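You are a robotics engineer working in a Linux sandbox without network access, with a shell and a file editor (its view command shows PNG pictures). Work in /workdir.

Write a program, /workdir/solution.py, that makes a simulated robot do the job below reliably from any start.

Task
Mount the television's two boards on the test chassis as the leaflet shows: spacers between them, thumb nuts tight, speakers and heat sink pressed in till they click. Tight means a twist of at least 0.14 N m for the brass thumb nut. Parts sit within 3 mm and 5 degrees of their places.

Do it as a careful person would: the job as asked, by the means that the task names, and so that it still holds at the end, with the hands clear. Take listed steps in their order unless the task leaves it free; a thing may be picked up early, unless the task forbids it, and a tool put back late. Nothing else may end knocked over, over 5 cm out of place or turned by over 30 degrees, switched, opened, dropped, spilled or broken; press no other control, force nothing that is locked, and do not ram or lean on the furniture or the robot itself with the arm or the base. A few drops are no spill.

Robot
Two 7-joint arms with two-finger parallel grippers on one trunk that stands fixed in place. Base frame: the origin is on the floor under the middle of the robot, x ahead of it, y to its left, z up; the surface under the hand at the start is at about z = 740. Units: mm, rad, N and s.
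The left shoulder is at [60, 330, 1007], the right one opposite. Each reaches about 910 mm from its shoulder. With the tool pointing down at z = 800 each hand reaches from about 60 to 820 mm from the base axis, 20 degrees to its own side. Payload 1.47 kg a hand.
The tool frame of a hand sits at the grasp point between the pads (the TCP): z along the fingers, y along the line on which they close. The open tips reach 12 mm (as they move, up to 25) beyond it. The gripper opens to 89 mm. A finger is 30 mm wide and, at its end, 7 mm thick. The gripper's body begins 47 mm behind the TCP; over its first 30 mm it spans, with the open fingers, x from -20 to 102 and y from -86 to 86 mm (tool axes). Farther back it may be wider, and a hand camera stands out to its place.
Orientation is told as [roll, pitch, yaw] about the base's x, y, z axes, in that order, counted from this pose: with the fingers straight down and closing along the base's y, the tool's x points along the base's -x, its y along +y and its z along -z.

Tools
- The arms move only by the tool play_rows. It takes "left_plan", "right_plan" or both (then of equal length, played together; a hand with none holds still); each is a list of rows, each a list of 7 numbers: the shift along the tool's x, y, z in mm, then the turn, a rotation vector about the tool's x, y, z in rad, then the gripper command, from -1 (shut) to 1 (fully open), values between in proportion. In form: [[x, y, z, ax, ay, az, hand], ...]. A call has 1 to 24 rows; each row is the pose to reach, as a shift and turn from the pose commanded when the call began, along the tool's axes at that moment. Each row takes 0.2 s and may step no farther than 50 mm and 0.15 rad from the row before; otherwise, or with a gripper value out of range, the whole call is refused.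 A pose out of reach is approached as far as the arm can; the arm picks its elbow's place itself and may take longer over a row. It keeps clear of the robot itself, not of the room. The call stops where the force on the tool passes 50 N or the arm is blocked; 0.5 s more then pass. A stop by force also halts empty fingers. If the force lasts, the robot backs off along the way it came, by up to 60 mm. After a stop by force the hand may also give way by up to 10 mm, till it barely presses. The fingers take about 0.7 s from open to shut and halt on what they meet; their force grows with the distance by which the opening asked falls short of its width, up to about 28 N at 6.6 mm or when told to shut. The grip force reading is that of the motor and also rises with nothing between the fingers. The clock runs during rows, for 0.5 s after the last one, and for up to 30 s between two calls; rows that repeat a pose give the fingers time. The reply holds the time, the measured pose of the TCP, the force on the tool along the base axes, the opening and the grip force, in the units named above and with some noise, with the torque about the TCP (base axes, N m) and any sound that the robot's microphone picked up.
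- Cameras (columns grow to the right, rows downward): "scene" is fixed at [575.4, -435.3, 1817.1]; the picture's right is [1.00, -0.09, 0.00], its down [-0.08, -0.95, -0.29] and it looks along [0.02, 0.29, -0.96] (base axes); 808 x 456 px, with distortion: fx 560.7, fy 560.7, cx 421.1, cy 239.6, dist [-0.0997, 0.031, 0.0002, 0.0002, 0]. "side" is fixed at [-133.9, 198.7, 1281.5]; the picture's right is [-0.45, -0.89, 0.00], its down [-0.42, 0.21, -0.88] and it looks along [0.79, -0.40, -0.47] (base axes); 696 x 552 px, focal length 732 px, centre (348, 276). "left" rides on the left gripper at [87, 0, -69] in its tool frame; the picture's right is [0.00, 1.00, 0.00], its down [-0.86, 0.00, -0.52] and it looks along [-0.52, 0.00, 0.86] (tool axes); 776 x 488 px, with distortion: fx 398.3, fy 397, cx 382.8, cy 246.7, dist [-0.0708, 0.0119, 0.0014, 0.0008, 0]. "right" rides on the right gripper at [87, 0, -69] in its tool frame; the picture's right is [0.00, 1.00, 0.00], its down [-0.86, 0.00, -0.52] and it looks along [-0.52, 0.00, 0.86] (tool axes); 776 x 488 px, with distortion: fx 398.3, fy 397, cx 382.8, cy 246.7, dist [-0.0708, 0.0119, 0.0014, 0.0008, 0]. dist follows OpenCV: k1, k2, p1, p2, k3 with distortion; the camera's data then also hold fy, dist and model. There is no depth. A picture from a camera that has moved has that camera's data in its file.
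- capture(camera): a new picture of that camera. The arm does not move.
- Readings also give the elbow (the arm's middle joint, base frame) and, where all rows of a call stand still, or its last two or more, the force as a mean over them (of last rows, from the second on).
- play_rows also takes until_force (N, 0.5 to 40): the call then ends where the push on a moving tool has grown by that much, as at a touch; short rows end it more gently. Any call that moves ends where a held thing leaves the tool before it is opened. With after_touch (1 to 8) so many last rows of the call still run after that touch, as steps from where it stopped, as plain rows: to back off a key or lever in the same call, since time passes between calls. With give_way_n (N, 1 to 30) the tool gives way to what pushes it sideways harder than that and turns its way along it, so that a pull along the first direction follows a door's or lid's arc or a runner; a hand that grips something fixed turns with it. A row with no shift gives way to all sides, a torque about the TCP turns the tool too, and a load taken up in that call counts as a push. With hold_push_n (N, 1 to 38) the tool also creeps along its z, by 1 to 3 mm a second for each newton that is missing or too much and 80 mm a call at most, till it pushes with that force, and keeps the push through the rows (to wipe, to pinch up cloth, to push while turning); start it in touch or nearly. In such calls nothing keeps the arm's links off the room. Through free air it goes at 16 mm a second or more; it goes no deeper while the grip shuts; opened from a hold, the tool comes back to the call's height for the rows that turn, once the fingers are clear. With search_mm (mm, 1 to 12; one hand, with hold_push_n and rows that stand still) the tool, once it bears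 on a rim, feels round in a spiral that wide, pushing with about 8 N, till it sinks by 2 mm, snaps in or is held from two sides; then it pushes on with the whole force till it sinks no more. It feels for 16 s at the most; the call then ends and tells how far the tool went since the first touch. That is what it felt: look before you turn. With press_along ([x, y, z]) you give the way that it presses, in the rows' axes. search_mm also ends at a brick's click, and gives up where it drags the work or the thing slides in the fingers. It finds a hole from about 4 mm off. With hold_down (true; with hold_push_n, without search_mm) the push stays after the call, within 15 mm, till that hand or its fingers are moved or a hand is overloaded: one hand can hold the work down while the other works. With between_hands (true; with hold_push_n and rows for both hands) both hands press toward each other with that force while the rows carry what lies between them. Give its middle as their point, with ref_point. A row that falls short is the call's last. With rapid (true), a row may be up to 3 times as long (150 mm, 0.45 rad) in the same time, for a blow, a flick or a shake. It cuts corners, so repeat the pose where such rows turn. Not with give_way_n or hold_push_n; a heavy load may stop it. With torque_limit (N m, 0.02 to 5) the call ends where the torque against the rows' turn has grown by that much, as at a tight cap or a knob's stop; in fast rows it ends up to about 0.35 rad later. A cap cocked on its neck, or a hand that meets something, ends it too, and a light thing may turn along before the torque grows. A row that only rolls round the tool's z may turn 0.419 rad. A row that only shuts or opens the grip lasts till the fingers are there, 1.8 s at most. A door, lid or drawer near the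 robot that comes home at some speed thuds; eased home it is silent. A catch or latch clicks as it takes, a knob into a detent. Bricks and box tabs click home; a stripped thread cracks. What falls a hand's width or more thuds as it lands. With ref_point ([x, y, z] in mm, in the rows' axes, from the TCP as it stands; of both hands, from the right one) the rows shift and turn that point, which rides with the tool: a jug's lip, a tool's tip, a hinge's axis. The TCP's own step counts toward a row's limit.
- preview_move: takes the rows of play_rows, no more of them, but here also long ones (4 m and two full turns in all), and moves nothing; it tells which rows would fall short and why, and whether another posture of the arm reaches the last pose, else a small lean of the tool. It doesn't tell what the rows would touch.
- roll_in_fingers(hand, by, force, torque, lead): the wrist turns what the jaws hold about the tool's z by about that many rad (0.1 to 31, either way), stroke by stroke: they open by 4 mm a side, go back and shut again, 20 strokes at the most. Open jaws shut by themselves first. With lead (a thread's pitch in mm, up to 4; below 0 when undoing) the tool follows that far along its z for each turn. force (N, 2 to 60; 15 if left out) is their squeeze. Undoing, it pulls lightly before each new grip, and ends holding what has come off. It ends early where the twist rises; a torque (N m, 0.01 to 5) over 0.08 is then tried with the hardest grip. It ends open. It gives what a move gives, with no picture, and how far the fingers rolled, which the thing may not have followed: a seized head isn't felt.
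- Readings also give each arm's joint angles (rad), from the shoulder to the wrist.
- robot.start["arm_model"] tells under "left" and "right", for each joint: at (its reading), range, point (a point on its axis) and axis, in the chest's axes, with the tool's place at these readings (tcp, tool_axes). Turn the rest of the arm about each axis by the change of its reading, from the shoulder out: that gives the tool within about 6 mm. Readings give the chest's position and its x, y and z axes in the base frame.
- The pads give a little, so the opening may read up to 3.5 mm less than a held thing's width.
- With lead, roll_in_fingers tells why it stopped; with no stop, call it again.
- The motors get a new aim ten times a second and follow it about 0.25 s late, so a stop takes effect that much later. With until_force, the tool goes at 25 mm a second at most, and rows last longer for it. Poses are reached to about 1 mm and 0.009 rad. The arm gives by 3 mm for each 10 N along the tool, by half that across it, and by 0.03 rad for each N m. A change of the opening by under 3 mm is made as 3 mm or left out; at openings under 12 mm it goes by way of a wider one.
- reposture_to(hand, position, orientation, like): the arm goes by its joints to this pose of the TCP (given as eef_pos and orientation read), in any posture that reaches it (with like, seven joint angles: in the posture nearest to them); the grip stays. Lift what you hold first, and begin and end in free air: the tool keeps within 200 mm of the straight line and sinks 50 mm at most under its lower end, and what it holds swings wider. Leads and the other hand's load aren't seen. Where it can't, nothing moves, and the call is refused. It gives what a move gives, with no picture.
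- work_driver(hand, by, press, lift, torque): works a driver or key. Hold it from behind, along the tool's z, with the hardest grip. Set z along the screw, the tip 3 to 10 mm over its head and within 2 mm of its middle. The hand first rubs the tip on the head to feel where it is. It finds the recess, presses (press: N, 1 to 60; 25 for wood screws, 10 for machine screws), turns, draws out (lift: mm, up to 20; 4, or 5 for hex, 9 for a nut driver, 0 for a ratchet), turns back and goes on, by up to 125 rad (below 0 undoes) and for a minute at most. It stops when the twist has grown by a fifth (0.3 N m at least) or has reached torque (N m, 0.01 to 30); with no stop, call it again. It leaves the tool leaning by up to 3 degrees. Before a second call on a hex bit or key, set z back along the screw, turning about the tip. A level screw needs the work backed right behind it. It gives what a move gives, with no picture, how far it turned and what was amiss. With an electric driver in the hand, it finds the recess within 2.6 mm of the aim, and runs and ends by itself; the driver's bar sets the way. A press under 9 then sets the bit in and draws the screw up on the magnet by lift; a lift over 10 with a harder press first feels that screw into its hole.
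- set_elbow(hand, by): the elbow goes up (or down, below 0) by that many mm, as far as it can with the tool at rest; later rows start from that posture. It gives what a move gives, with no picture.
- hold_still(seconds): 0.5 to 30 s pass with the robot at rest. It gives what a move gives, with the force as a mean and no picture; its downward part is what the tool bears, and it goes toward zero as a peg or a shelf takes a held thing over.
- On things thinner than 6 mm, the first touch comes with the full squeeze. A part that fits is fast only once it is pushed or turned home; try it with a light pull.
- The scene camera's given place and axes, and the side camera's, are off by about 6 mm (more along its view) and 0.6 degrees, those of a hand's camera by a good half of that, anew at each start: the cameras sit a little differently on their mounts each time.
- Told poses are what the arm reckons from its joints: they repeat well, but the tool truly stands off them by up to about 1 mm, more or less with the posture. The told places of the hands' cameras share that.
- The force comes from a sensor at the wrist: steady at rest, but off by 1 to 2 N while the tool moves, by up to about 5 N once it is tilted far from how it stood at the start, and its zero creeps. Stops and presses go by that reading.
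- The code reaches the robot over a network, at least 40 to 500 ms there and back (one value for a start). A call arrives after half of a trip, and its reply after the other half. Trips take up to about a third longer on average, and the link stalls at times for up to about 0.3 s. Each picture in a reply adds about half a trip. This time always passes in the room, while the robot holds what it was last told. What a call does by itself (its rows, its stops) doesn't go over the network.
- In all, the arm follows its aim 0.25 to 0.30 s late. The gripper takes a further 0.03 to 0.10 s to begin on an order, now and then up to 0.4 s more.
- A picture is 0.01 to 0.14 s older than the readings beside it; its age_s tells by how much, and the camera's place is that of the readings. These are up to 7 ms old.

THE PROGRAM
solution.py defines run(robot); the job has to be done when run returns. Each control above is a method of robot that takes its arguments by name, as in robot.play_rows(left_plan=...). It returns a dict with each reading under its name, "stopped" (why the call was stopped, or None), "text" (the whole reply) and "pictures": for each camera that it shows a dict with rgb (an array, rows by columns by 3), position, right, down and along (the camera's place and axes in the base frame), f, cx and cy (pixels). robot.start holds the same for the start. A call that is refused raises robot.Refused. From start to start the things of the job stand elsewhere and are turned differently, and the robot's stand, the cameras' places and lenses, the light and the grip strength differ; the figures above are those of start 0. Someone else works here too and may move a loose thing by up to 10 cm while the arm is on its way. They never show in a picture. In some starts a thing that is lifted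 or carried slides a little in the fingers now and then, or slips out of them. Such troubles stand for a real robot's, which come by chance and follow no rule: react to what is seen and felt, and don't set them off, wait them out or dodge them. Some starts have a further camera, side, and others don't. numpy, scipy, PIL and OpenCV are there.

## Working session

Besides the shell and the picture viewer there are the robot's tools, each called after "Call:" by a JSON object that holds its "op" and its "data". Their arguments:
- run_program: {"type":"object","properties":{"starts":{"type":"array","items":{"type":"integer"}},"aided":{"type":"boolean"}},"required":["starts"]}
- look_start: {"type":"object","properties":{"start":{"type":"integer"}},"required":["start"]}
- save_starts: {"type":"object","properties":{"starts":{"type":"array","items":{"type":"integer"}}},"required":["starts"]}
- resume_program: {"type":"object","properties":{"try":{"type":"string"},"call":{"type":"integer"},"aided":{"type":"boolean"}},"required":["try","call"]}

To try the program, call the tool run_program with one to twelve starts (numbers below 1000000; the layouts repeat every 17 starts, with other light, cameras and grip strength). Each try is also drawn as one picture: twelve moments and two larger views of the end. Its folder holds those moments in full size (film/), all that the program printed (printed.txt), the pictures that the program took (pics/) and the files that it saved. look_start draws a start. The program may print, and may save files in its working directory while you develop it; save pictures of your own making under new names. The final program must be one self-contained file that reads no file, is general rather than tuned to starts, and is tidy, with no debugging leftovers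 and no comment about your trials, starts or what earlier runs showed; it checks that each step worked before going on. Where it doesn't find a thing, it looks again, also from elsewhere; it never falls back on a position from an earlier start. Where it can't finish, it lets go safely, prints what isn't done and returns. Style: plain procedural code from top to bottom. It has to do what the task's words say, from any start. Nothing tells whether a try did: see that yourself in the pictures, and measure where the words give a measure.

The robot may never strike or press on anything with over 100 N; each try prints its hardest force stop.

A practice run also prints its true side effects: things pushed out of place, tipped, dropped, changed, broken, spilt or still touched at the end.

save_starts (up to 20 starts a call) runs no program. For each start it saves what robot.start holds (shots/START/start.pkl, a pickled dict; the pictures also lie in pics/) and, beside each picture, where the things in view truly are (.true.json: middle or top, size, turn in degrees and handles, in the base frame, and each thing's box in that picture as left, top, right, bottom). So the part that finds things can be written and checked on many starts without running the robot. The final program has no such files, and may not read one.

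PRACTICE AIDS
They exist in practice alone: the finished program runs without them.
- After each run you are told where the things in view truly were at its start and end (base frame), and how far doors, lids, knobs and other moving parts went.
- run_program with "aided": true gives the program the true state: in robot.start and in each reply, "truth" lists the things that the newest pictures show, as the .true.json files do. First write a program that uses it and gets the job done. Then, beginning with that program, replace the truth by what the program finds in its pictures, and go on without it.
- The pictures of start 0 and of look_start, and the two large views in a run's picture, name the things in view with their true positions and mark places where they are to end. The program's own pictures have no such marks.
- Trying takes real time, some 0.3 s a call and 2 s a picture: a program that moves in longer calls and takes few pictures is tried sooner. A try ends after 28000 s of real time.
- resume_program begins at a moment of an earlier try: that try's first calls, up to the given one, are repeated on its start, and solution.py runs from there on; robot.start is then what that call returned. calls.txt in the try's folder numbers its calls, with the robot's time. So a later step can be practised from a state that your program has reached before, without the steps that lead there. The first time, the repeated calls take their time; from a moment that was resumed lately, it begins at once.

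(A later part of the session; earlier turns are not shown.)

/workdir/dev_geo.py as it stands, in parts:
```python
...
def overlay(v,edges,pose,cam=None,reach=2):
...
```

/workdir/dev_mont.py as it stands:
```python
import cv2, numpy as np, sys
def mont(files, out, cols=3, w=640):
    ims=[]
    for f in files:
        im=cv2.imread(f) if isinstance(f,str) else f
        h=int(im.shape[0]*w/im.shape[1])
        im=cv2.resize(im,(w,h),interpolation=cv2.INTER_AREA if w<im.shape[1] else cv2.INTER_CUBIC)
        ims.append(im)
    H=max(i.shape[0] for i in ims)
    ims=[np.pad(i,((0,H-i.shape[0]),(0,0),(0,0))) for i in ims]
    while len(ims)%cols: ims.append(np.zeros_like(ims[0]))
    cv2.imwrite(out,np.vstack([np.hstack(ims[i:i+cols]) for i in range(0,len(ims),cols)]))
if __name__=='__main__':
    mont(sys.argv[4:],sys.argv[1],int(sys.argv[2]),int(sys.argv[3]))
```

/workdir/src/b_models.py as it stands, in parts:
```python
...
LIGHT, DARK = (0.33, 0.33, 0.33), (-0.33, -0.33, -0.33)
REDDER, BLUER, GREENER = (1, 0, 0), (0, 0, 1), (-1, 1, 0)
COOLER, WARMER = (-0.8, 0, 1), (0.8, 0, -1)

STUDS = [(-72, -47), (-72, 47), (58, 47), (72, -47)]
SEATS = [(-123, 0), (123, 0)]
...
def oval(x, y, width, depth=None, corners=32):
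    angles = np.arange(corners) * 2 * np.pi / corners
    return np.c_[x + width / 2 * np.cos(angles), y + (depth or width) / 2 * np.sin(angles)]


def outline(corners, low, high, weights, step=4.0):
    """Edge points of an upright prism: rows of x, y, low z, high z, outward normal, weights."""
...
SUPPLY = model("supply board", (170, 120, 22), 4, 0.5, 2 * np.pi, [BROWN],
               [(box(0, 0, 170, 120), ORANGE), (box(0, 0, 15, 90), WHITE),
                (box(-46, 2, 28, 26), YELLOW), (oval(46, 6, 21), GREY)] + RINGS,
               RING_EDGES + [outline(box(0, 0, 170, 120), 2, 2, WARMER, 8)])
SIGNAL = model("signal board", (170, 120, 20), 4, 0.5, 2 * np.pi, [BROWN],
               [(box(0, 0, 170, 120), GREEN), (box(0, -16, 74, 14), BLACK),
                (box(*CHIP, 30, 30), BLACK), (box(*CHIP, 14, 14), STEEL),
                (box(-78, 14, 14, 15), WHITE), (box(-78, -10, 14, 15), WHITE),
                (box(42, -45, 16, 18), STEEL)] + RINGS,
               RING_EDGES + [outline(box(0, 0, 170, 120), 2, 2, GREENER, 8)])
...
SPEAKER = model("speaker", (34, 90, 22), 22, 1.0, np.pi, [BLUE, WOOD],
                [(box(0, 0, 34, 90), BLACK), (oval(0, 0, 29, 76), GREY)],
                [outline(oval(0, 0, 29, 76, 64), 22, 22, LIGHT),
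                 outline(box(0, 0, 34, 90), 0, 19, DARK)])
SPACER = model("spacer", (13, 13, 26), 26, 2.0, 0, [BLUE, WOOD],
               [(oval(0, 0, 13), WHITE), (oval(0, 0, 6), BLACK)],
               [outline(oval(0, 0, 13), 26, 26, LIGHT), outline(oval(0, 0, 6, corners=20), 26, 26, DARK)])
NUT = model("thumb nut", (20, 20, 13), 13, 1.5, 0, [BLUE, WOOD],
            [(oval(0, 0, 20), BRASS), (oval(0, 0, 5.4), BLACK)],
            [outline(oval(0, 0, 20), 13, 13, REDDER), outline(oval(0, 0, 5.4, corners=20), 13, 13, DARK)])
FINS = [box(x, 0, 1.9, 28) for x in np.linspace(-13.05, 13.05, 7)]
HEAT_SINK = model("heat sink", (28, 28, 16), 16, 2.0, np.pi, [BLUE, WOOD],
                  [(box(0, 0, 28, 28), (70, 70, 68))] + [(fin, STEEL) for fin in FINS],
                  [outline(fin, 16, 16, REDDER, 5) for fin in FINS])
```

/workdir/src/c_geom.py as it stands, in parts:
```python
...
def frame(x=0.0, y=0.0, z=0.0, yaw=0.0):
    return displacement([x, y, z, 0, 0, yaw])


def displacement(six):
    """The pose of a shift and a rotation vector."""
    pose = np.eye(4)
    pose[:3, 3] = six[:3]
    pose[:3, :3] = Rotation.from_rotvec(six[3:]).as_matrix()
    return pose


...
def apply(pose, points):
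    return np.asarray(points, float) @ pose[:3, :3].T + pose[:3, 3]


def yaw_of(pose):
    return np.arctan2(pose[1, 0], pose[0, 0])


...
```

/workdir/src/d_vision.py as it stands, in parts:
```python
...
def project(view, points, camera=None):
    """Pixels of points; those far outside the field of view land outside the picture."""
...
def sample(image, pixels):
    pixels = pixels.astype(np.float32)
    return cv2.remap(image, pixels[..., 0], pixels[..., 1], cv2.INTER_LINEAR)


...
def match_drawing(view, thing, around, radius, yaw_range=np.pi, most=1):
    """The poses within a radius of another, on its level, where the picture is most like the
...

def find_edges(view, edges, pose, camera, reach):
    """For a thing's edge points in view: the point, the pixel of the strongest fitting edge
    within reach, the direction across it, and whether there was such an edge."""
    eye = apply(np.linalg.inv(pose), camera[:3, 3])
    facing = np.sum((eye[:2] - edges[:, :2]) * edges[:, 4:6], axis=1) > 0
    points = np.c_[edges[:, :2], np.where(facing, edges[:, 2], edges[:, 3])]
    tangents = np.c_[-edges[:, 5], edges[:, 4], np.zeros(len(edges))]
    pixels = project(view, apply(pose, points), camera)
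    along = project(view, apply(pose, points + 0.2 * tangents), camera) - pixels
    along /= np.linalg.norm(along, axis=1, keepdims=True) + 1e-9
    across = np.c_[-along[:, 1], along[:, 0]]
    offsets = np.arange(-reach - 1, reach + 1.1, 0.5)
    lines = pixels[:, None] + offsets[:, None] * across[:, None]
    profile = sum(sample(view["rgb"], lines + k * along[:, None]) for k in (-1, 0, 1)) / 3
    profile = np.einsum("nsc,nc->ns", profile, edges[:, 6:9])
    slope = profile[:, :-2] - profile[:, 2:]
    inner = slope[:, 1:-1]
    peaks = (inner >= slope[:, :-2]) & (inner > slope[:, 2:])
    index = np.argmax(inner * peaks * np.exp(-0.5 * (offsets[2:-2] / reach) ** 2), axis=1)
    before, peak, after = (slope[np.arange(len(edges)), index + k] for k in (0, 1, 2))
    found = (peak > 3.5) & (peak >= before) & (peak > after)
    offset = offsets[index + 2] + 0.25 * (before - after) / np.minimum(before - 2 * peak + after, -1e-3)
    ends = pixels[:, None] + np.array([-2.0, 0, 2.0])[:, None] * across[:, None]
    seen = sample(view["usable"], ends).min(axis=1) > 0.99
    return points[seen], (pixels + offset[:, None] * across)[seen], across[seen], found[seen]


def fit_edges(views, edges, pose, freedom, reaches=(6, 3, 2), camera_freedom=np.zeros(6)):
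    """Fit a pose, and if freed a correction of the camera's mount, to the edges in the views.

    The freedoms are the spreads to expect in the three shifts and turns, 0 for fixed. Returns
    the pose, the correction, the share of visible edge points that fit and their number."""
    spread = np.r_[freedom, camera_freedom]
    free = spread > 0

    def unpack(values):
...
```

Call:
{"op": "run_program", "data": {"starts": [12], "aided": true}}

```text
start 12: the program ran to its end; ended at 297 s after 218 calls; force stops 0; side effects: tv nut0 is still touched; picture: runs/010_start12/film.png
truly, at the start (base frame, mm): steel test chassis middle [482.0, -163.0, 771.0], turned -90.0 degrees; orange television supply board middle [362.0, -495.0, 771.0], turned -91.0 degrees; green television signal board middle [508.0, -497.0, 770.0], turned -91.0 degrees; white nylon spacer middle [460.0, 123.0, 761.0], turned -91.0 degrees; white nylon spacer middle [458.0, 31.0, 761.0], turned -91.0 degrees; white nylon spacer middle [410.0, 124.0, 761.0], turned -91.0 degrees; white nylon spacer middle [408.0, 32.0, 761.0], turned -91.0 degrees; brass thumb nut middle [409.0, 78.0, 754.0], turned -91.0 degrees; brass thumb nut middle [357.0, 125.0, 754.0], turned -91.0 degrees; brass thumb nut middle [356.0, 79.0, 754.0], turned -91.0 degrees; brass thumb nut middle [374.0, 15.0, 754.0], turned -70.0 degrees; finned heat sink middle [459.0, 77.0, 756.0], turned -91.0 degrees; black oblong speaker middle [542.0, 110.0, 759.0], turned -91.0 degrees; black oblong speaker middle [540.0, 40.0, 759.0], turned -91.0 degrees; pegged parts board middle [459.0, 77.0, 748.0], turned -91.0 degrees; white spinner cap middle [595.0, -264.0, 1378.0], turned -90.0 degrees
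truly, at the end (base frame, mm): steel test chassis middle [482.0, -163.0, 771.0], turned -90.0 degrees; orange television supply board middle [482.0, -162.0, 768.0], turned -89.0 degrees; green television signal board middle [482.0, -163.0, 795.0], turned -90.0 degrees; white nylon spacer middle [435.0, -92.0, 772.0], turned 180.0 degrees; white nylon spacer middle [528.0, -91.0, 772.0], turned -179.0 degrees; white nylon spacer middle [529.0, -220.0, 772.0], turned 175.0 degrees; white nylon spacer middle [436.0, -236.0, 772.0], turned 138.0 degrees; brass thumb nut middle [436.0, -86.0, 809.0], turned 179.0 degrees; brass thumb nut middle [357.0, 125.0, 754.0], turned -91.0 degrees; brass thumb nut middle [356.0, 79.0, 754.0], turned -91.0 degrees; brass thumb nut middle [373.0, 14.0, 754.0], turned -70.0 degrees; finned heat sink middle [459.0, 77.0, 756.0], turned -91.0 degrees; black oblong speaker middle [474.0, -38.0, 766.0], turned -90.0 degrees; black oblong speaker middle [479.0, -285.0, 763.0], turned -89.0 degrees; pegged parts board middle [459.0, 77.0, 748.0], turned -91.0 degrees; television leaflet middle [737.0, -287.0, 873.0], turned -87.0 degrees
force on the tool changed by as much as was asked; the commanded pose now lies on the row's line, as far along as the tool got"]
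     foot at [-0.67 -0.76  4.57] 758.5689824922318
chassis [-0.14  0.27  0.    0.    0.    0.39] 0.7289156626506024 121
signal board 0.59119785 0.9338842975206612 113 [ 0.08 -0.56  0.    0.    0.    0.01]
  [247.7] down  [491.5, -475.0, 793.1] [0.1, -0.3, 0.1] [0.0, 0.02, 0.04] 28.0 {} []
  [248.8] shut  [491.6, -475.0, 793.4] [0.2, -0.4, 0.2] [0.01, 0.03, 0.01] 14.0 {} []
  shut 1.0 114 [-0.38  0.7   0.98 -0.    0.   -0.  ]
  [252.8] up  [491.9, -474.5, 865.4] [0.1, -0.3, -1.1] [0.02, 0.04, 0.02] 14.0 {} []
  held 1.0 114 [-0.34  0.77  0.66] [-2.96 -1.51 -1.55]
  align 3 [ 0.59 -0.51  0.46] [ 2.36  0.66 -2.92]
  [263.4] enter  [464.5, -142.1, 824.9] [0.2, -0.2, -0.7] [0.01, 0.04, 0.02] 14.0 {} []
     foot at [ 0.16 -0.21 -0.3 ] 791.7017212420512
  [265.3] seat stopped in row 6 (right hand): the force on the tool changed by as muc [464.6, -142.2, 818.3] [0.0, -0.6, 0.4] [-0.02, 0.03, 0.02] 14.0 {'stopped in row 6 (right hand)': "the force on the tool changed by as much as was asked; the commanded pose now lies on the row's line, as far along as the tool got"} ["stopped in row 6 (right hand): the force on the tool changed by as much as was asked; the commanded pose now lies on the row's line, as far along as the tool got"]
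     foot at [ 0.26 -0.11 10.1 ] 785.1017212420512
chassis [0.24 0.09 0.   0.   0.   0.57] 0.593939393939394 98
thumb nut 0.41820928 0.15384615384615385 8 [ 4.58 -0.11  0.    0.    0.    0.  ]
  [280.2] down  [412.8, 78.2, 778.2] [0.0, -0.5, 0.2] [0.07, 0.0, 0.0] 32.5 {} []
  [281.3] shut  [412.6, 78.0, 778.0] [0.0, -0.5, 0.1] [0.07, -0.01, 0.01] 19.5 {} []
  shut 0.25 10 [-0.27 -0.35 -4.39 -0.    0.    0.  ]
  [284.7] up  [412.8, 77.2, 864.5] [0.1, -0.5, -0.1] [0.07, 0.0, 0.0] 19.5 {} []
  held 0.2 8 [-0.   -0.36 -4.19] [0.51 0.51 0.  ]
  align 3 [-0.73  0.36  0.3 ] [-7.36 -3.36  4.37]
  [296.3] enter stopped in row 6 (right hand): the force on the tool changed by as muc [435.2, -90.8, 831.3] [0.2, -0.4, -0.1] [0.06, 0.01, 0.0] 19.5 {'stopped in row 6 (right hand)': "the force on the tool changed by as much as was asked; the commanded pose now lies on the row's line, as far along as the tool got"} ["stopped in row 6 (right hand): the force on the tool changed by as much as was asked; the commanded pose now lies on the row's line, as far along as the tool got"]
     foot at [-0.73  0.6   5.2 ] 797.199299752989
```

```bash
cd /workdir && sed -e "s/{'stopped in row.*//" -e 's/stopped in row \([0-9]*\) (right hand): the force on the tool changed by as muc/TOUCH\1/' runs/010_start12/printed.txt | cut -c1-260
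```

```text
cal [ 0.97 -1.84 -7.74] [-0.51  0.81 -0.16] 0.9836325237592397 1863 [ 481.07 -162.8   740.  ]
    [ 0.01  0.12  0.    0.    0.   -0.89] 0.9829351535836177
    [-0.04  0.15  0.    0.    0.    0.05] 0.9908256880733946
    [ 0.14  0.01  0.    0.    0.   -0.68] 0.9761092150170648
    [ 0.27 -0.11  0.    0.    0.    0.1 ] 0.9839449541284404
    [-0.56 -0.1   0.    0.    0.    0.08] 0.981651376146789
speaker 0.74002755 0.46774193548387094 58 [ 0.14  4.81  0.    0.    0.   -0.  ]
  [28.4] down  [546.5, 110.2, 779.6] [0.1, -0.1, 0.1] [0.01, 0.01, 0.01] 47.5 {} []
  [30.1] shut  [546.7, 110.2, 779.6] [0.0, -0.1, 0.0] [0.0, 0.0, 0.01] 34.0 {} []
  shut 0.5333333333333333 48 [-0.14 -6.55 -0.67 -0.03 -0.01  0.  ]
  [33.4] up  [546.7, 110.0, 865.9] [-0.3, -0.2, -0.6] [0.02, -0.06, 0.0] 34.0 {} []
  held 0.48 42 [-0.6   0.93  0.75] [-21.77   3.53   6.49]
  align 3 [-0.91 -1.16 -0.2 ] [19.95  2.56 -6.46]
  [44.8] touch TOUCH1 [476.1, -39.2, 788.5] [-0.1, -0.4, 1.2] [0.07, -0.03, 0.01] 34.0 
     foot at [ 0.08 -1.87 11.8 ] 757.8015330081839
  [46.7] push 12  [477.5, -38.4, 788.5] [-0.9, -1.1, 9.0] [0.0, 0.03, -0.05] 34.0 {} []
     foot 757.796744604158
  [48.6] push 20  [477.7, -38.4, 788.4] [-3.9, -3.4, 18.1] [0.01, -0.06, 0.0] 34.0 {} []
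     foot 757.6952731133156
  [50.5] push 30  [479.4, -38.2, 784.2] [-7.2, -5.7, 25.9] [-0.08, 0.15, 0.03] 34.0 {} []
     foot 753.4969931313723
  [51.4] unload  [479.5, -38.1, 784.2] [-2.6, -2.2, 16.4] [-0.1, 0.25, 0.02] 34.0 {} []
speaker 0.7361869 0.46774193548387094 58 [-0.21  5.58  0.    0.    0.    0.  ]
  [62.4] down  [545.2, 40.4, 779.2] [0.0, -0.2, 0.0] [0.02, -0.01, 0.01] 46.0 {} []
  [63.5] shut  [545.3, 40.4, 779.5] [-0.1, -0.1, 0.0] [0.03, -0.02, 0.0] 34.0 {} []
  shut 0.9347826086956522 86 [-0.24 -6.66  0.29 -0.01  0.01  0.  ]
  [66.8] up  [545.4, 40.5, 865.1] [0.3, -0.2, -0.6] [0.02, 0.03, 0.0] 34.0 {} []
  held 0.26 23 [-0.03  0.93 -1.03] [-4.43 -1.47 -0.73]
  align 0 [0.15 0.14 0.4 ] [-6.44  0.58  1.33]
  [74.3] touch TOUCH4 [481.9, -284.7, 786.7] [0.1, -0.2, 0.4] [0.03, 0.03, 0.01] 34.0 
     foot at [-0.25 -0.25  8.1 ] 754.0976420814869
  [76.2] push 12  [483.1, -284.5, 783.3] [-2.1, -1.9, 11.0] [0.0, 0.38, 0.07] 34.0 {} []
     foot 750.6963881697478
  [78.1] push 20  [483.8, -284.4, 783.2] [-6.2, -1.9, 19.1] [-0.05, 0.26, 0.02] 34.0 {} []
     foot 750.5989248410038
  [80.0] push 30  [485.6, -284.1, 778.6] [-7.1, -1.8, 27.8] [-0.08, 0.08, 0.01] 34.0 {} []
     foot 746.0062974462193
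  [80.9] unload  [485.6, -284.1, 778.5] [-3.6, -0.6, 17.3] [-0.07, 0.1, 0.08] 34.0 {} []
chassis [0.22 0.1  0.   0.   0.   0.94] 0.7757575757575758 128
supply board 0.5535982 0.7382198952879581 141 [-0.07  0.57  0.    0.    0.    0.01]
  [95.5] down  [352.5, -495.0, 793.9] [-0.1, -0.3, 0.1] [0.04, -0.02, 0.04] 26.0 {} []
  [96.6] shut  [352.6, -494.9, 794.0] [0.2, -0.2, 0.2] [0.05, -0.05, 0.02] 14.8 {} []
  shut 0.9491525423728814 168 [ 0.63  0.24  1.56 -0.   -0.    0.  ]
  [99.8] up  [352.3, -495.1, 865.1] [0.0, 0.0, -1.6] [0.0, 0.02, 0.03] 14.8 {} []
  held 0.97 171 [0.63 0.18 1.48] [-3.94 -1.62  1.87]
  align 0 [-0.   -0.09 -0.08] [-2.3  -3.86  4.37]
  [107.2] enter  [471.9, -161.8, 824.8] [-0.2, -0.2, -1.6] [0.03, -0.02, 0.04] 14.8 {} []
     foot at [-0.28 -0.08 -0.18] 791.8203991969319
  [111.1] seat stopped in row 17 (right hand): the force on the tool changed by as mu [471.9, -161.6, 790.1] [-0.5, -0.3, -0.5] [-0.09, -0.08, -0.03] 14.8 
     foot at [-0.64 -0.05  7.12] 757.1249385403711
chassis [-0.23 -0.33  0.    0.    0.   -1.08] 0.7590361445783133 126
spacer 0.8683347 1.0 52 [ 0.17 -0.14  0.    0.    0.    0.  ]
  [124.6] down  [460.6, 122.9, 784.7] [0.1, -0.1, 0.2] [0.01, 0.0, 0.01] 26.5 {} []
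  [125.7] shut  [460.7, 122.9, 784.8] [0.1, 0.0, 0.1] [-0.01, 0.01, 0.01] 12.8 {} []
  shut 0.8888888888888888 32 [ 0.12 -0.26  0.45 -0.    0.    0.  ]
  [129.0] up  [460.1, 122.2, 864.6] [0.2, -0.2, 0.1] [0.03, 0.0, 0.0] 12.8 {} []
  held 0.53 19 [-0.93 -0.27 -0.66] [-0.27 -2.06 -0.  ]
  align 3 [0.54 0.39 0.47] [ 1.89 -3.34  2.11]
  [140.3] enter  [433.5, -93.7, 829.3] [-0.1, 0.1, 0.3] [0.04, 0.01, 0.0] 12.8 {} []
     foot at [ 0.03 -0.31 -0.43] 791.5685532721975
  [144.4] seat stopped in row 16 (right hand): the force on the tool changed by as mu [433.7, -93.4, 796.2] [-0.4, 1.0, 0.6] [0.06, 0.03, 0.01] 12.8 
     foot at [-0.26 -0.1   4.47] 758.4685532721976
spacer 0.87515324 1.0 52 [-0.22 -0.1   0.    0.    0.    0.  ]
  [157.7] down  [457.9, 29.9, 784.7] [0.0, -0.2, -0.1] [0.02, -0.01, 0.01] 26.0 {} []
  [158.8] shut  [457.7, 29.9, 784.7] [0.0, -0.5, 0.3] [0.06, 0.0, 0.01] 12.8 {} []
  shut 0.9166666666666666 33 [-0.  -1.2  0.   0.   0.   0. ]
  [162.2] up  [457.7, 29.9, 865.4] [0.4, -0.2, 0.1] [0.02, 0.04, 0.0] 12.8 {} []
  held 0.69 25 [ 0.2  -1.38  0.25] [ 0.26  3.55 -0.  ]
  align 3 [ 0.21 -0.11 -0.08] [-5.77 -3.88 -1.85]
  [172.7] enter  [527.8, -90.9, 829.1] [0.3, -0.3, 0.2] [0.04, 0.04, 0.01] 12.8 {} []
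     foot at [ 0.31 -0.51  0.42] 792.4186351860942
  [174.4] seat TOUCH5 [528.0, -90.8, 824.7] [-0.1, -0.2, 0.2] [0.05, 0.03, 0.01] 12.8 
     foot at [ 0.21 -0.31 34.02] 788.0186351860942
spacer 0.8669265 1.0 52 [ 0.11 -0.65  0.    0.    0.    0.  ]
  [186.4] down  [409.9, 123.3, 784.1] [0.2, -0.4, 0.2] [0.06, 0.02, 0.01] 26.0 {} []
  [187.6] shut  [409.9, 123.3, 784.3] [0.2, -0.3, 0.4] [0.06, 0.02, 0.01] 12.8 {} []
  shut 0.8888888888888888 32 [-0.07 -0.48  0.08 -0.    0.    0.  ]
  [190.9] up  [410.6, 123.4, 865.3] [0.3, -0.4, -0.1] [0.05, 0.03, 0.0] 12.8 {} []
  held 0.57 21 [-0.98 -0.55 -0.86] [ 0.18 -2.74  0.  ]
  align 0 [ 0.16 -0.17  0.44] [-3.6   0.75  0.84]
  [198.5] enter TOUCH5 [530.8, -221.9, 839.1] [0.1, -0.4, 0.0] [0.05, 0.0, 0.01] 12.8 
     foot at [-0.13  1.13  9.94] 801.9387558976102
  [199.8] seat TOUCH3 [529.6, -221.7, 838.1] [-0.4, -0.2, 0.5] [0.04, 0.02, 0.0] 12.8 
     foot at [-0.34 -0.07 46.94] 800.9387558976102
spacer 0.8426829 1.0 52 [-0.09 -0.39  0.    0.    0.    0.  ]
  [211.7] down  [407.6, 31.1, 783.9] [0.2, -0.5, 0.0] [0.08, 0.02, 0.01] 26.0 {} []
  [213.0] shut  [407.6, 31.1, 784.1] [0.1, -0.5, 0.2] [0.07, 0.01, 0.01] 12.8 {} []
  shut 0.75 27 [-0.42 -0.93 -0.33  0.    0.    0.  ]
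  [216.3] up  [407.2, 31.3, 864.5] [0.0, -0.4, -0.5] [0.04, -0.01, 0.0] 12.8 {} []
  held 0.64 23 [-0.86 -0.93 -0.43] [ 1.33 -2.2   0.  ]
  align 3 [-1.26  0.15  0.17] [-9.63 -2.21  1.59]
  [227.7] enter  [435.8, -236.2, 828.8] [-0.4, 0.0, 0.3] [0.04, 0.01, 0.0] 12.8 {} []
     foot at [-0.86 -0.26  0.17] 792.1689824922317
  [231.8] seat stopped in row 16 (right hand): the force on the tool changed by as mu [435.3, -236.4, 795.2] [-0.8, 0.1, 1.0] [0.05, 0.0, 0.02] 12.8 
     foot at [-0.67 -0.76  4.57] 758.5689824922318
chassis [-0.14  0.27  0.    0.    0.    0.39] 0.7289156626506024 121
signal board 0.59119785 0.9338842975206612 113 [ 0.08 -0.56  0.    0.    0.    0.01]
  [247.7] down  [491.5, -475.0, 793.1] [0.1, -0.3, 0.1] [0.0, 0.02, 0.04] 28.0 {} []
  [248.8] shut  [491.6, -475.0, 793.4] [0.2, -0.4, 0.2] [0.01, 0.03, 0.01] 14.0 {} []
  shut 1.0 114 [-0.38  0.7   0.98 -0.    0.   -0.  ]
  [252.8] up  [491.9, -474.5, 865.4] [0.1, -0.3, -1.1] [0.02, 0.04, 0.02] 14.0 {} []
  held 1.0 114 [-0.34  0.77  0.66] [-2.96 -1.51 -1.55]
  align 3 [ 0.59 -0.51  0.46] [ 2.36  0.66 -2.92]
  [263.4] enter  [464.5, -142.1, 824.9] [0.2, -0.2, -0.7] [0.01, 0.04, 0.02] 14.0 {} []
     foot at [ 0.16 -0.21 -0.3 ] 791.7017212420512
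  [265.3] seat TOUCH6 [464.6, -142.2, 818.3] [0.0, -0.6, 0.4] [-0.02, 0.03, 0.02] 14.0 
     foot at [ 0.26 -0.11 10.1 ] 785.1017212420512
chassis [0.24 0.09 0.   0.   0.   0.57] 0.593939393939394 98
thumb nut 0.41820928 0.15384615384615385 8 [ 4.58 -0.11  0.    0.    0.    0.  ]
  [280.2] down  [412.8, 78.2, 778.2] [0.0, -0.5, 0.2] [0.07, 0.0, 0.0] 32.5 {} []
  [281.3] shut  [412.6, 78.0, 778.0] [0.0, -0.5, 0.1] [0.07, -0.01, 0.01] 19.5 {} []
  shut 0.25 10 [-0.27 -0.35 -4.39 -0.    0.    0.  ]
  [284.7] up  [412.8, 77.2, 864.5] [0.1, -0.5, -0.1] [0.07, 0.0, 0.0] 19.5 {} []
  held 0.2 8 [-0.   -0.36 -4.19] [0.51 0.51 0.  ]
  align 3 [-0.73  0.36  0.3 ] [-7.36 -3.36  4.37]
  [296.3] enter TOUCH6 [435.2, -90.8, 831.3] [0.2, -0.4, -0.1] [0.06, 0.01, 0.0] 19.5 
     foot at [-0.73  0.6   5.2 ] 797.199299752989
```

View /workdir/runs/010_start12/film.png

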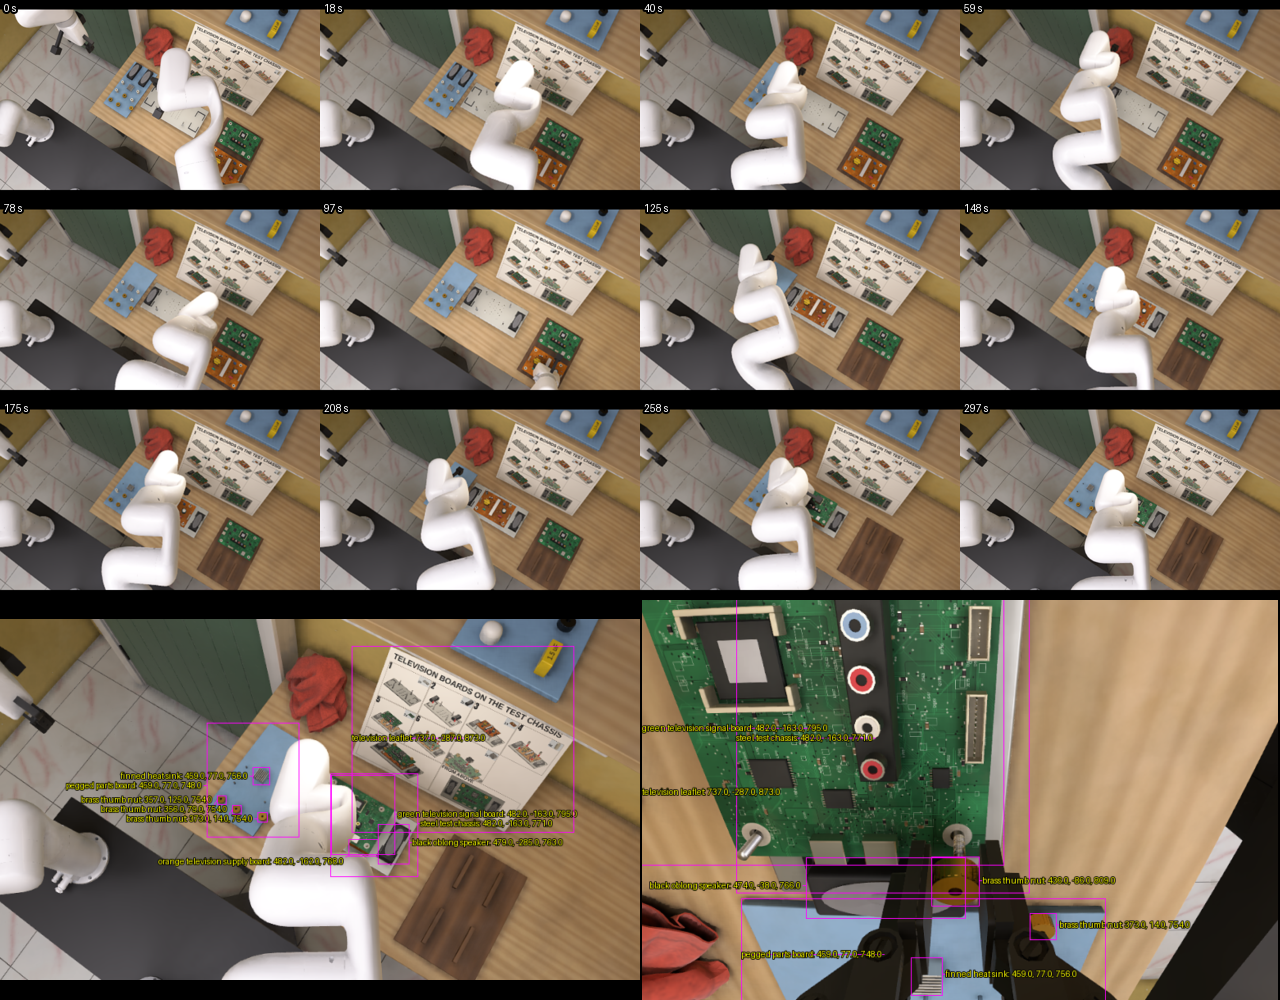

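```bash
cd /workdir
cat > dev_t1.py <<'EOF'
from dev_geo import *
from dev_mont import mont
L=pickle.load(open('runs/010_start12/log.pkl','rb'))
for v in L: v['rgb']=v['rgb'].astype(np.float32); v['usable']=v['usable'].astype(np.float32)
print(list(enumerate(v['tag'] for v in L)))
idx=[i for i,v in enumerate(L) if any(k in v['tag'] for k in('nut',))]+[5,7,10]+[i for i,v in enumerate(L) if 'spacer' in v['tag']][:3]
print(idx)
mont([L[i]['rgb'][100:,190:580,::-1].astype(np.uint8) for i in idx],'v/a.png',5,390)
EOF
python3 dev_t1.py
```

```text
[(0, 'cal'), (1, 'cal'), (2, 'cal'), (3, 'cal'), (4, 'cal'), (5, 'hover speaker'), (6, 'shut speaker'), (7, 'held speaker'), (8, 'hover speaker'), (9, 'shut speaker'), (10, 'held speaker'), (11, 'chassis'), (12, 'hover supply board'), (13, 'shut supply board'), (14, 'held supply board'), (15, 'seated'), (16, 'chassis'), (17, 'hover spacer'), (18, 'shut spacer'), (19, 'held spacer'), (20, 'hover spacer'), (21, 'shut spacer'), (22, 'held spacer'), (23, 'hover spacer'), (24, 'shut spacer'), (25, 'held spacer'), (26, 'hover spacer'), (27, 'shut spacer'), (28, 'held spacer'), (29, 'chassis'), (30, 'hover signal board'), (31, 'shut signal board'), (32, 'held signal board'), (33, 'seated'), (34, 'chassis'), (35, 'hover thumb nut'), (36, 'shut thumb nut'), (37, 'held thumb nut'), (38, 'nut')]
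[35, 36, 37, 38, 5, 7, 10, 17, 18, 19]
```

View /workdir/v/a.png

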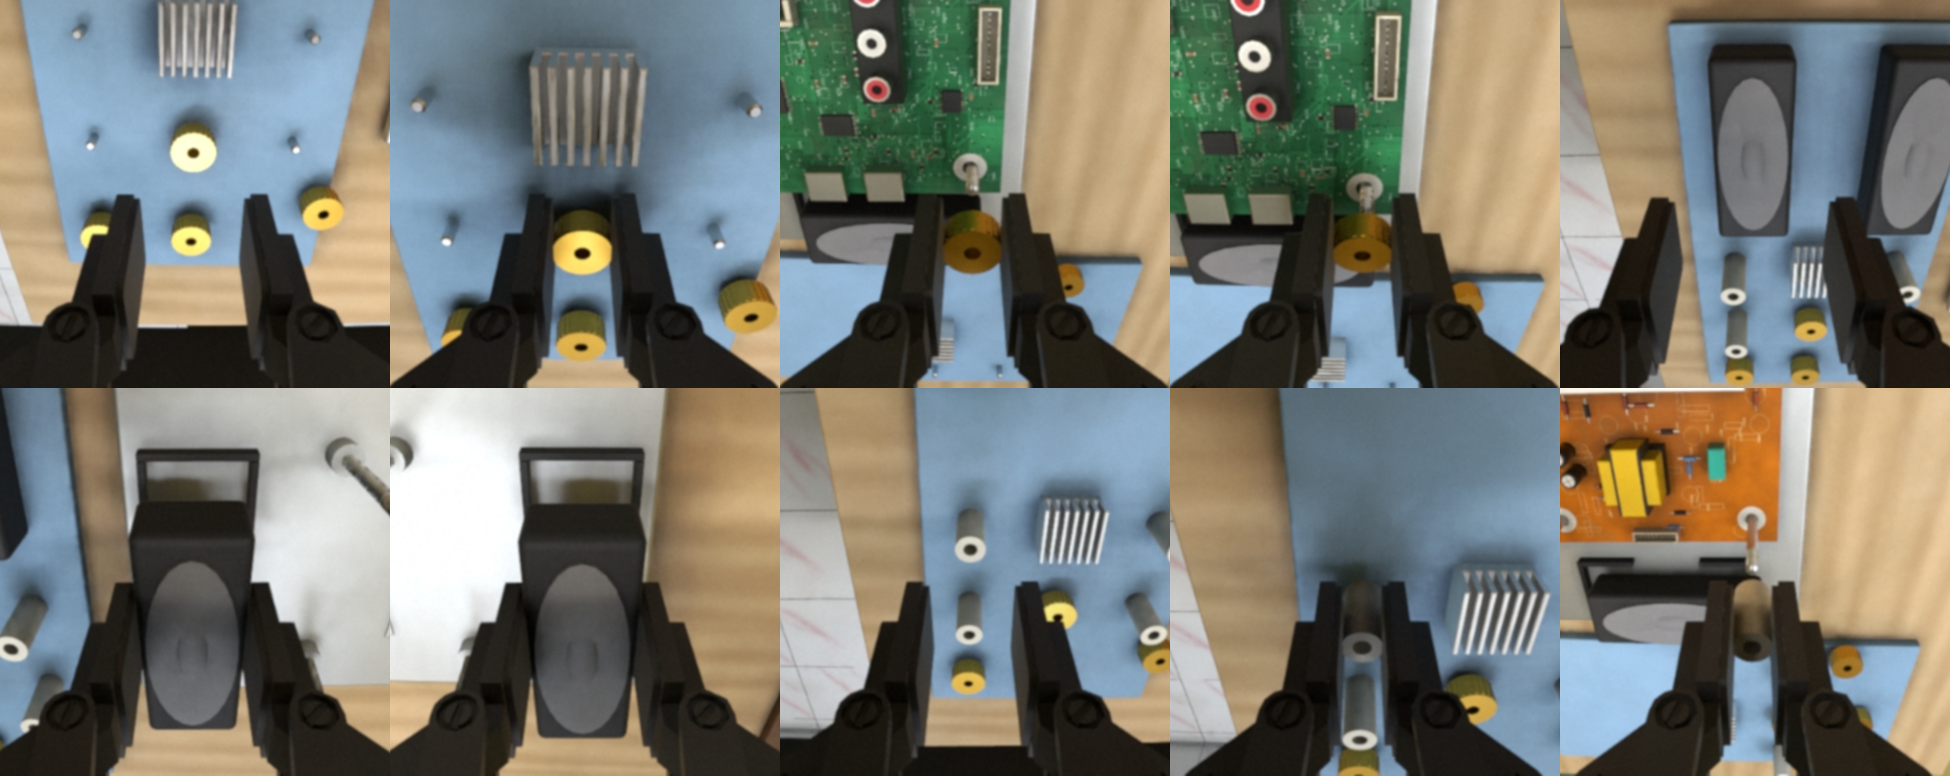

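```bash
cd /workdir && python3 - <<'EOF'
s=open('src/d_vision.py').read()
a=s.index('def find_edges'); b=s.index('def fit_edges')
s=s[:a]+'''def edge_points(view, edges, pose, camera):
    """A thing's edge points as the camera sees them, their pixels and the way across them."""
    eye = apply(np.linalg.inv(pose), camera[:3, 3])
    facing = np.sum((eye[:2] - edges[:, :2]) * edges[:, 4:6], axis=1) > 0
    points = np.c_[edges[:, :2], np.where(facing, edges[:, 2], edges[:, 3])]
    tangents = np.c_[-edges[:, 5], edges[:, 4], np.zeros(len(edges))]
    pixels = project(view, apply(pose, points), camera)
    along = project(view, apply(pose, points + 0.2 * tangents), camera) - pixels
    along /= np.linalg.norm(along, axis=1, keepdims=True) + 1e-9
    return points, pixels, along[:, ::-1] * [-1, 1]


def strength(steps, edges):
    """How well steps of colour (..., edge point, 3) are what the edge points expect."""
    weights = edges[:, 6:9]
    return np.where(weights.any(axis=1), np.sum(steps * weights, axis=-1), 0.6 * np.linalg.norm(steps, axis=-1))


def sweep_edges(view, edges, pose, shifts, turns):
    """Of a pose turned and shifted in each of these ways, the one whose edges show best."""
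    best = (-1.0, pose)
    for turn in turns:
        turned = pose @ displacement([0, 0, 0, *turn])
        points, _, across = edge_points(view, edges, turned, view["camera"])
        pixels = project(view, apply(turned, points) + (shifts @ pose[:3, :3].T)[:, None])
        over, along = (sample(view["rgb"], pixels - way) - sample(view["rgb"], pixels + way)
                       for way in (1.5 * across, 1.5 * across[:, ::-1] * [-1, 1]))
        clear = strength(over, edges) - 0.6 * np.linalg.norm(along, axis=-1)
        seen = sample(view["usable"], pixels) > 0.99
        scores = np.sum(seen * np.clip(clear / (np.abs(clear) + 10), -0.2, 1), axis=1) / (seen.sum(axis=1) + 10)
        if scores.max() > best[0]:
            best = (scores.max(), pose @ displacement([*shifts[scores.argmax()], *turn]))
    return best[1]


def find_edges(view, edges, pose, camera, reach):
    """For a thing's edge points in view: the point, the pixel of the strongest fitting edge
    within reach, the direction across it, and whether there was such an edge."""
    points, pixels, across = edge_points(view, edges, pose, camera)
    offsets = np.arange(-reach - 1, reach + 1.1, 0.5)
    lines = pixels + offsets[:, None, None] * across
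    profile = sum(sample(view["rgb"], lines + k * across[:, ::-1] * [-1, 1]) for k in (-1, 0, 1)) / 3
    slope = strength(profile[:-2] - profile[2:], edges).T
    inner = slope[:, 1:-1]
    peaks = (inner >= slope[:, :-2]) & (inner > slope[:, 2:])
    index = np.argmax(inner * peaks * np.exp(-0.5 * (offsets[2:-2] / reach) ** 2), axis=1)
    before, peak, after = (slope[np.arange(len(edges)), index + k] for k in (0, 1, 2))
    found = (peak > 2.5) & (peak >= before) & (peak > after)
    offset = offsets[index + 2] + 0.25 * (before - after) / np.minimum(before - 2 * peak + after, -1e-3)
    seen = sample(view["usable"], pixels + np.array([-2.0, 0, 2.0])[:, None, None] * across).min(axis=0) > 0.99
    return points[seen], (pixels + offset[:, None] * across)[seen], across[seen], found[seen]


'''+s[b:]
s+='''
def lattice(*axes):
    """All points whose coordinates are taken from these lists."""
    return np.stack(np.meshgrid(*axes), axis=-1).reshape(-1, len(axes)).astype(float)


def measure(view, thing, guess, within=7.0):
    """The pose on its level of a thing that lies near a guess, and the share of its edges that fit."""
    steps = np.linspace(-within, within, 21)
    turns = np.linspace(-0.1, 0.1, 5 + 2 * int(thing["size"].max() / 40)) if thing["turn"] else [0]
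    pose = sweep_edges(view, thing["edges"], guess, lattice(steps, steps, [0]), lattice([0], [0], turns))
    pose, _, share, count = fit_edges([view], thing["edges"], pose, [2, 2, 0, 0, 0, 0.05 * bool(thing["turn"])], (4, 2, 2))
    return pose, share * (count > 0.3 * len(thing["edges"]))

'''
open('src/d_vision.py','w').write(s)
s=open('src/b_models.py').read()
s=s.replace('''COOLER, WARMER = (-0.8, 0, 1), (0.8, 0, -1)
''','''COOLER, WARMER = (-0.8, 0, 1), (0.8, 0, -1)
ANY = (0, 0, 0)
''')
s=s.replace('''[outline(oval(0, 0, 20), 13, 13, REDDER), outline(oval(0, 0, 5.4, corners=20), 13, 13, DARK)])''','''[outline(oval(0, 0, 20), 13, 13, ANY), outline(oval(0, 0, 20), 0, 13, ANY),
             outline(oval(0, 0, 5.4, corners=20), 13, 13, DARK)])''')
open('src/b_models.py','w').write(s)
EOF
cat > dev_t1.py <<'EOF'
from dev_geo import *
from dev_mont import mont
import time
L=pickle.load(open('runs/010_start12/log.pkl','rb'))
for v in L: v['rgb']=v['rgb'].astype(np.float32); v['usable']=v['usable'].astype(np.float32)
y=np.radians(-91)
cases=[(5,SPEAKER,(542,110,748)),(6,SPEAKER,(542,110,748)),(8,SPEAKER,(540,40,748)),(9,SPEAKER,(540,40,748)),(35,NUT,(409,78,748)),(36,NUT,(409,78,748)),(35,NUT,(356,79,748)),(35,NUT,(374,15,748)),(17,NUT,(356,125,748)),(35,HEAT_SINK,(459,77,748)),(36,HEAT_SINK,(459,77,748)),(17,HEAT_SINK,(459,77,748)),(17,SPACER,(460,123,748)),(18,SPACER,(460,123,748)),(17,SPACER,(410,124,748)),(12,SUPPLY,(362,-495,760)),(30,SIGNAL,(508,-497,760))]
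ims=[]
for i,th,c in cases:
    t=time.time(); m=match_drawing(L[i],th,frame(*c,y),10,0.2)
    if not m: print(i,th['name'],'none'); m=[(0,frame(*c,y))]
    P,q=measure(L[i],th,m[0][1])
    print(i,th['name'],round(float(m[0][0]),2),m[0][1][:2,3]-c[:2],P[:2,3]-c[:2],np.degrees(yaw_of(P)).round(1),round(q,2),round(time.time()-t,2))
    px=project(L[i],P[:3,3][None]+[0,0,th['level']])[0].astype(int); r=int(max(60,th['size'].max()*1.6))
    im=np.pad(overlay(L[i],th['edges'],P),((300,300),(300,300),(0,0))); ims.append(im[px[1]+300-r:px[1]+300+r,px[0]+300-r:px[0]+300+r])
mont(ims,'v/a.png',6,320)
EOF
python3 dev_t1.py
```

```text
5 speaker 0.74 [ 3.999 -0.07 ] [-1.297 -0.104] -91.1 1.0 0.17
6 speaker 0.4 [ 8.999 -0.157] [-1.346  0.365] -90.9 0.8 0.16
8 speaker 0.74 [ 4.999 -0.087] [-0.621  0.163] -91.1 1.0 0.16
9 speaker 0.4 [ 9.998 -0.175] [-1.043  0.35 ] -90.8 0.81 0.17
35 thumb nut 0.42 [ 4.654 -0.748] [-0.273 -0.476] -91.0 0.9 0.03
36 thumb nut 0.58 [-0.667  0.012] [-0.465 -0.278] -91.0 0.83 0.03
35 thumb nut 0.62 [-0.678 -0.655] [-0.334 -0.568] -91.0 0.89 0.03
35 thumb nut 0.55 [-0.012 -0.667] [-0.316 -0.837] -91.0 0.93 0.03
17 thumb nut 0.72 [ 1.333 -0.023] [ 1.164 -0.211] -91.0 0.94 0.03
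35 heat sink 0.59 [-0.009 -0.5  ] [ 0.04  -0.386] -91.0 0.99 0.11
36 heat sink 0.66 [ 0.991 -0.517] [ 0.078 -0.656] -90.7 0.98 0.11
17 heat sink 0.79 [ 1.5   -0.026] [ 0.401 -0.029] -90.9 1.0 0.1
17 spacer 0.87 [0. 0.] [ 0.169 -0.135] -91.0 1.0 0.03
18 spacer 0.5 [-0.509 -0.491] [-0.062 -0.395] -91.0 0.89 0.03
17 spacer 0.83 [0. 0.] [ 0.087 -0.242] -91.0 1.0 0.03
12 supply board 0.55 [0. 0.] [0.58 0.06] -90.6 0.73 0.28
30 signal board 0.59 [-2.     0.035] [-0.574 -0.06 ] -90.6 0.93 0.27
```

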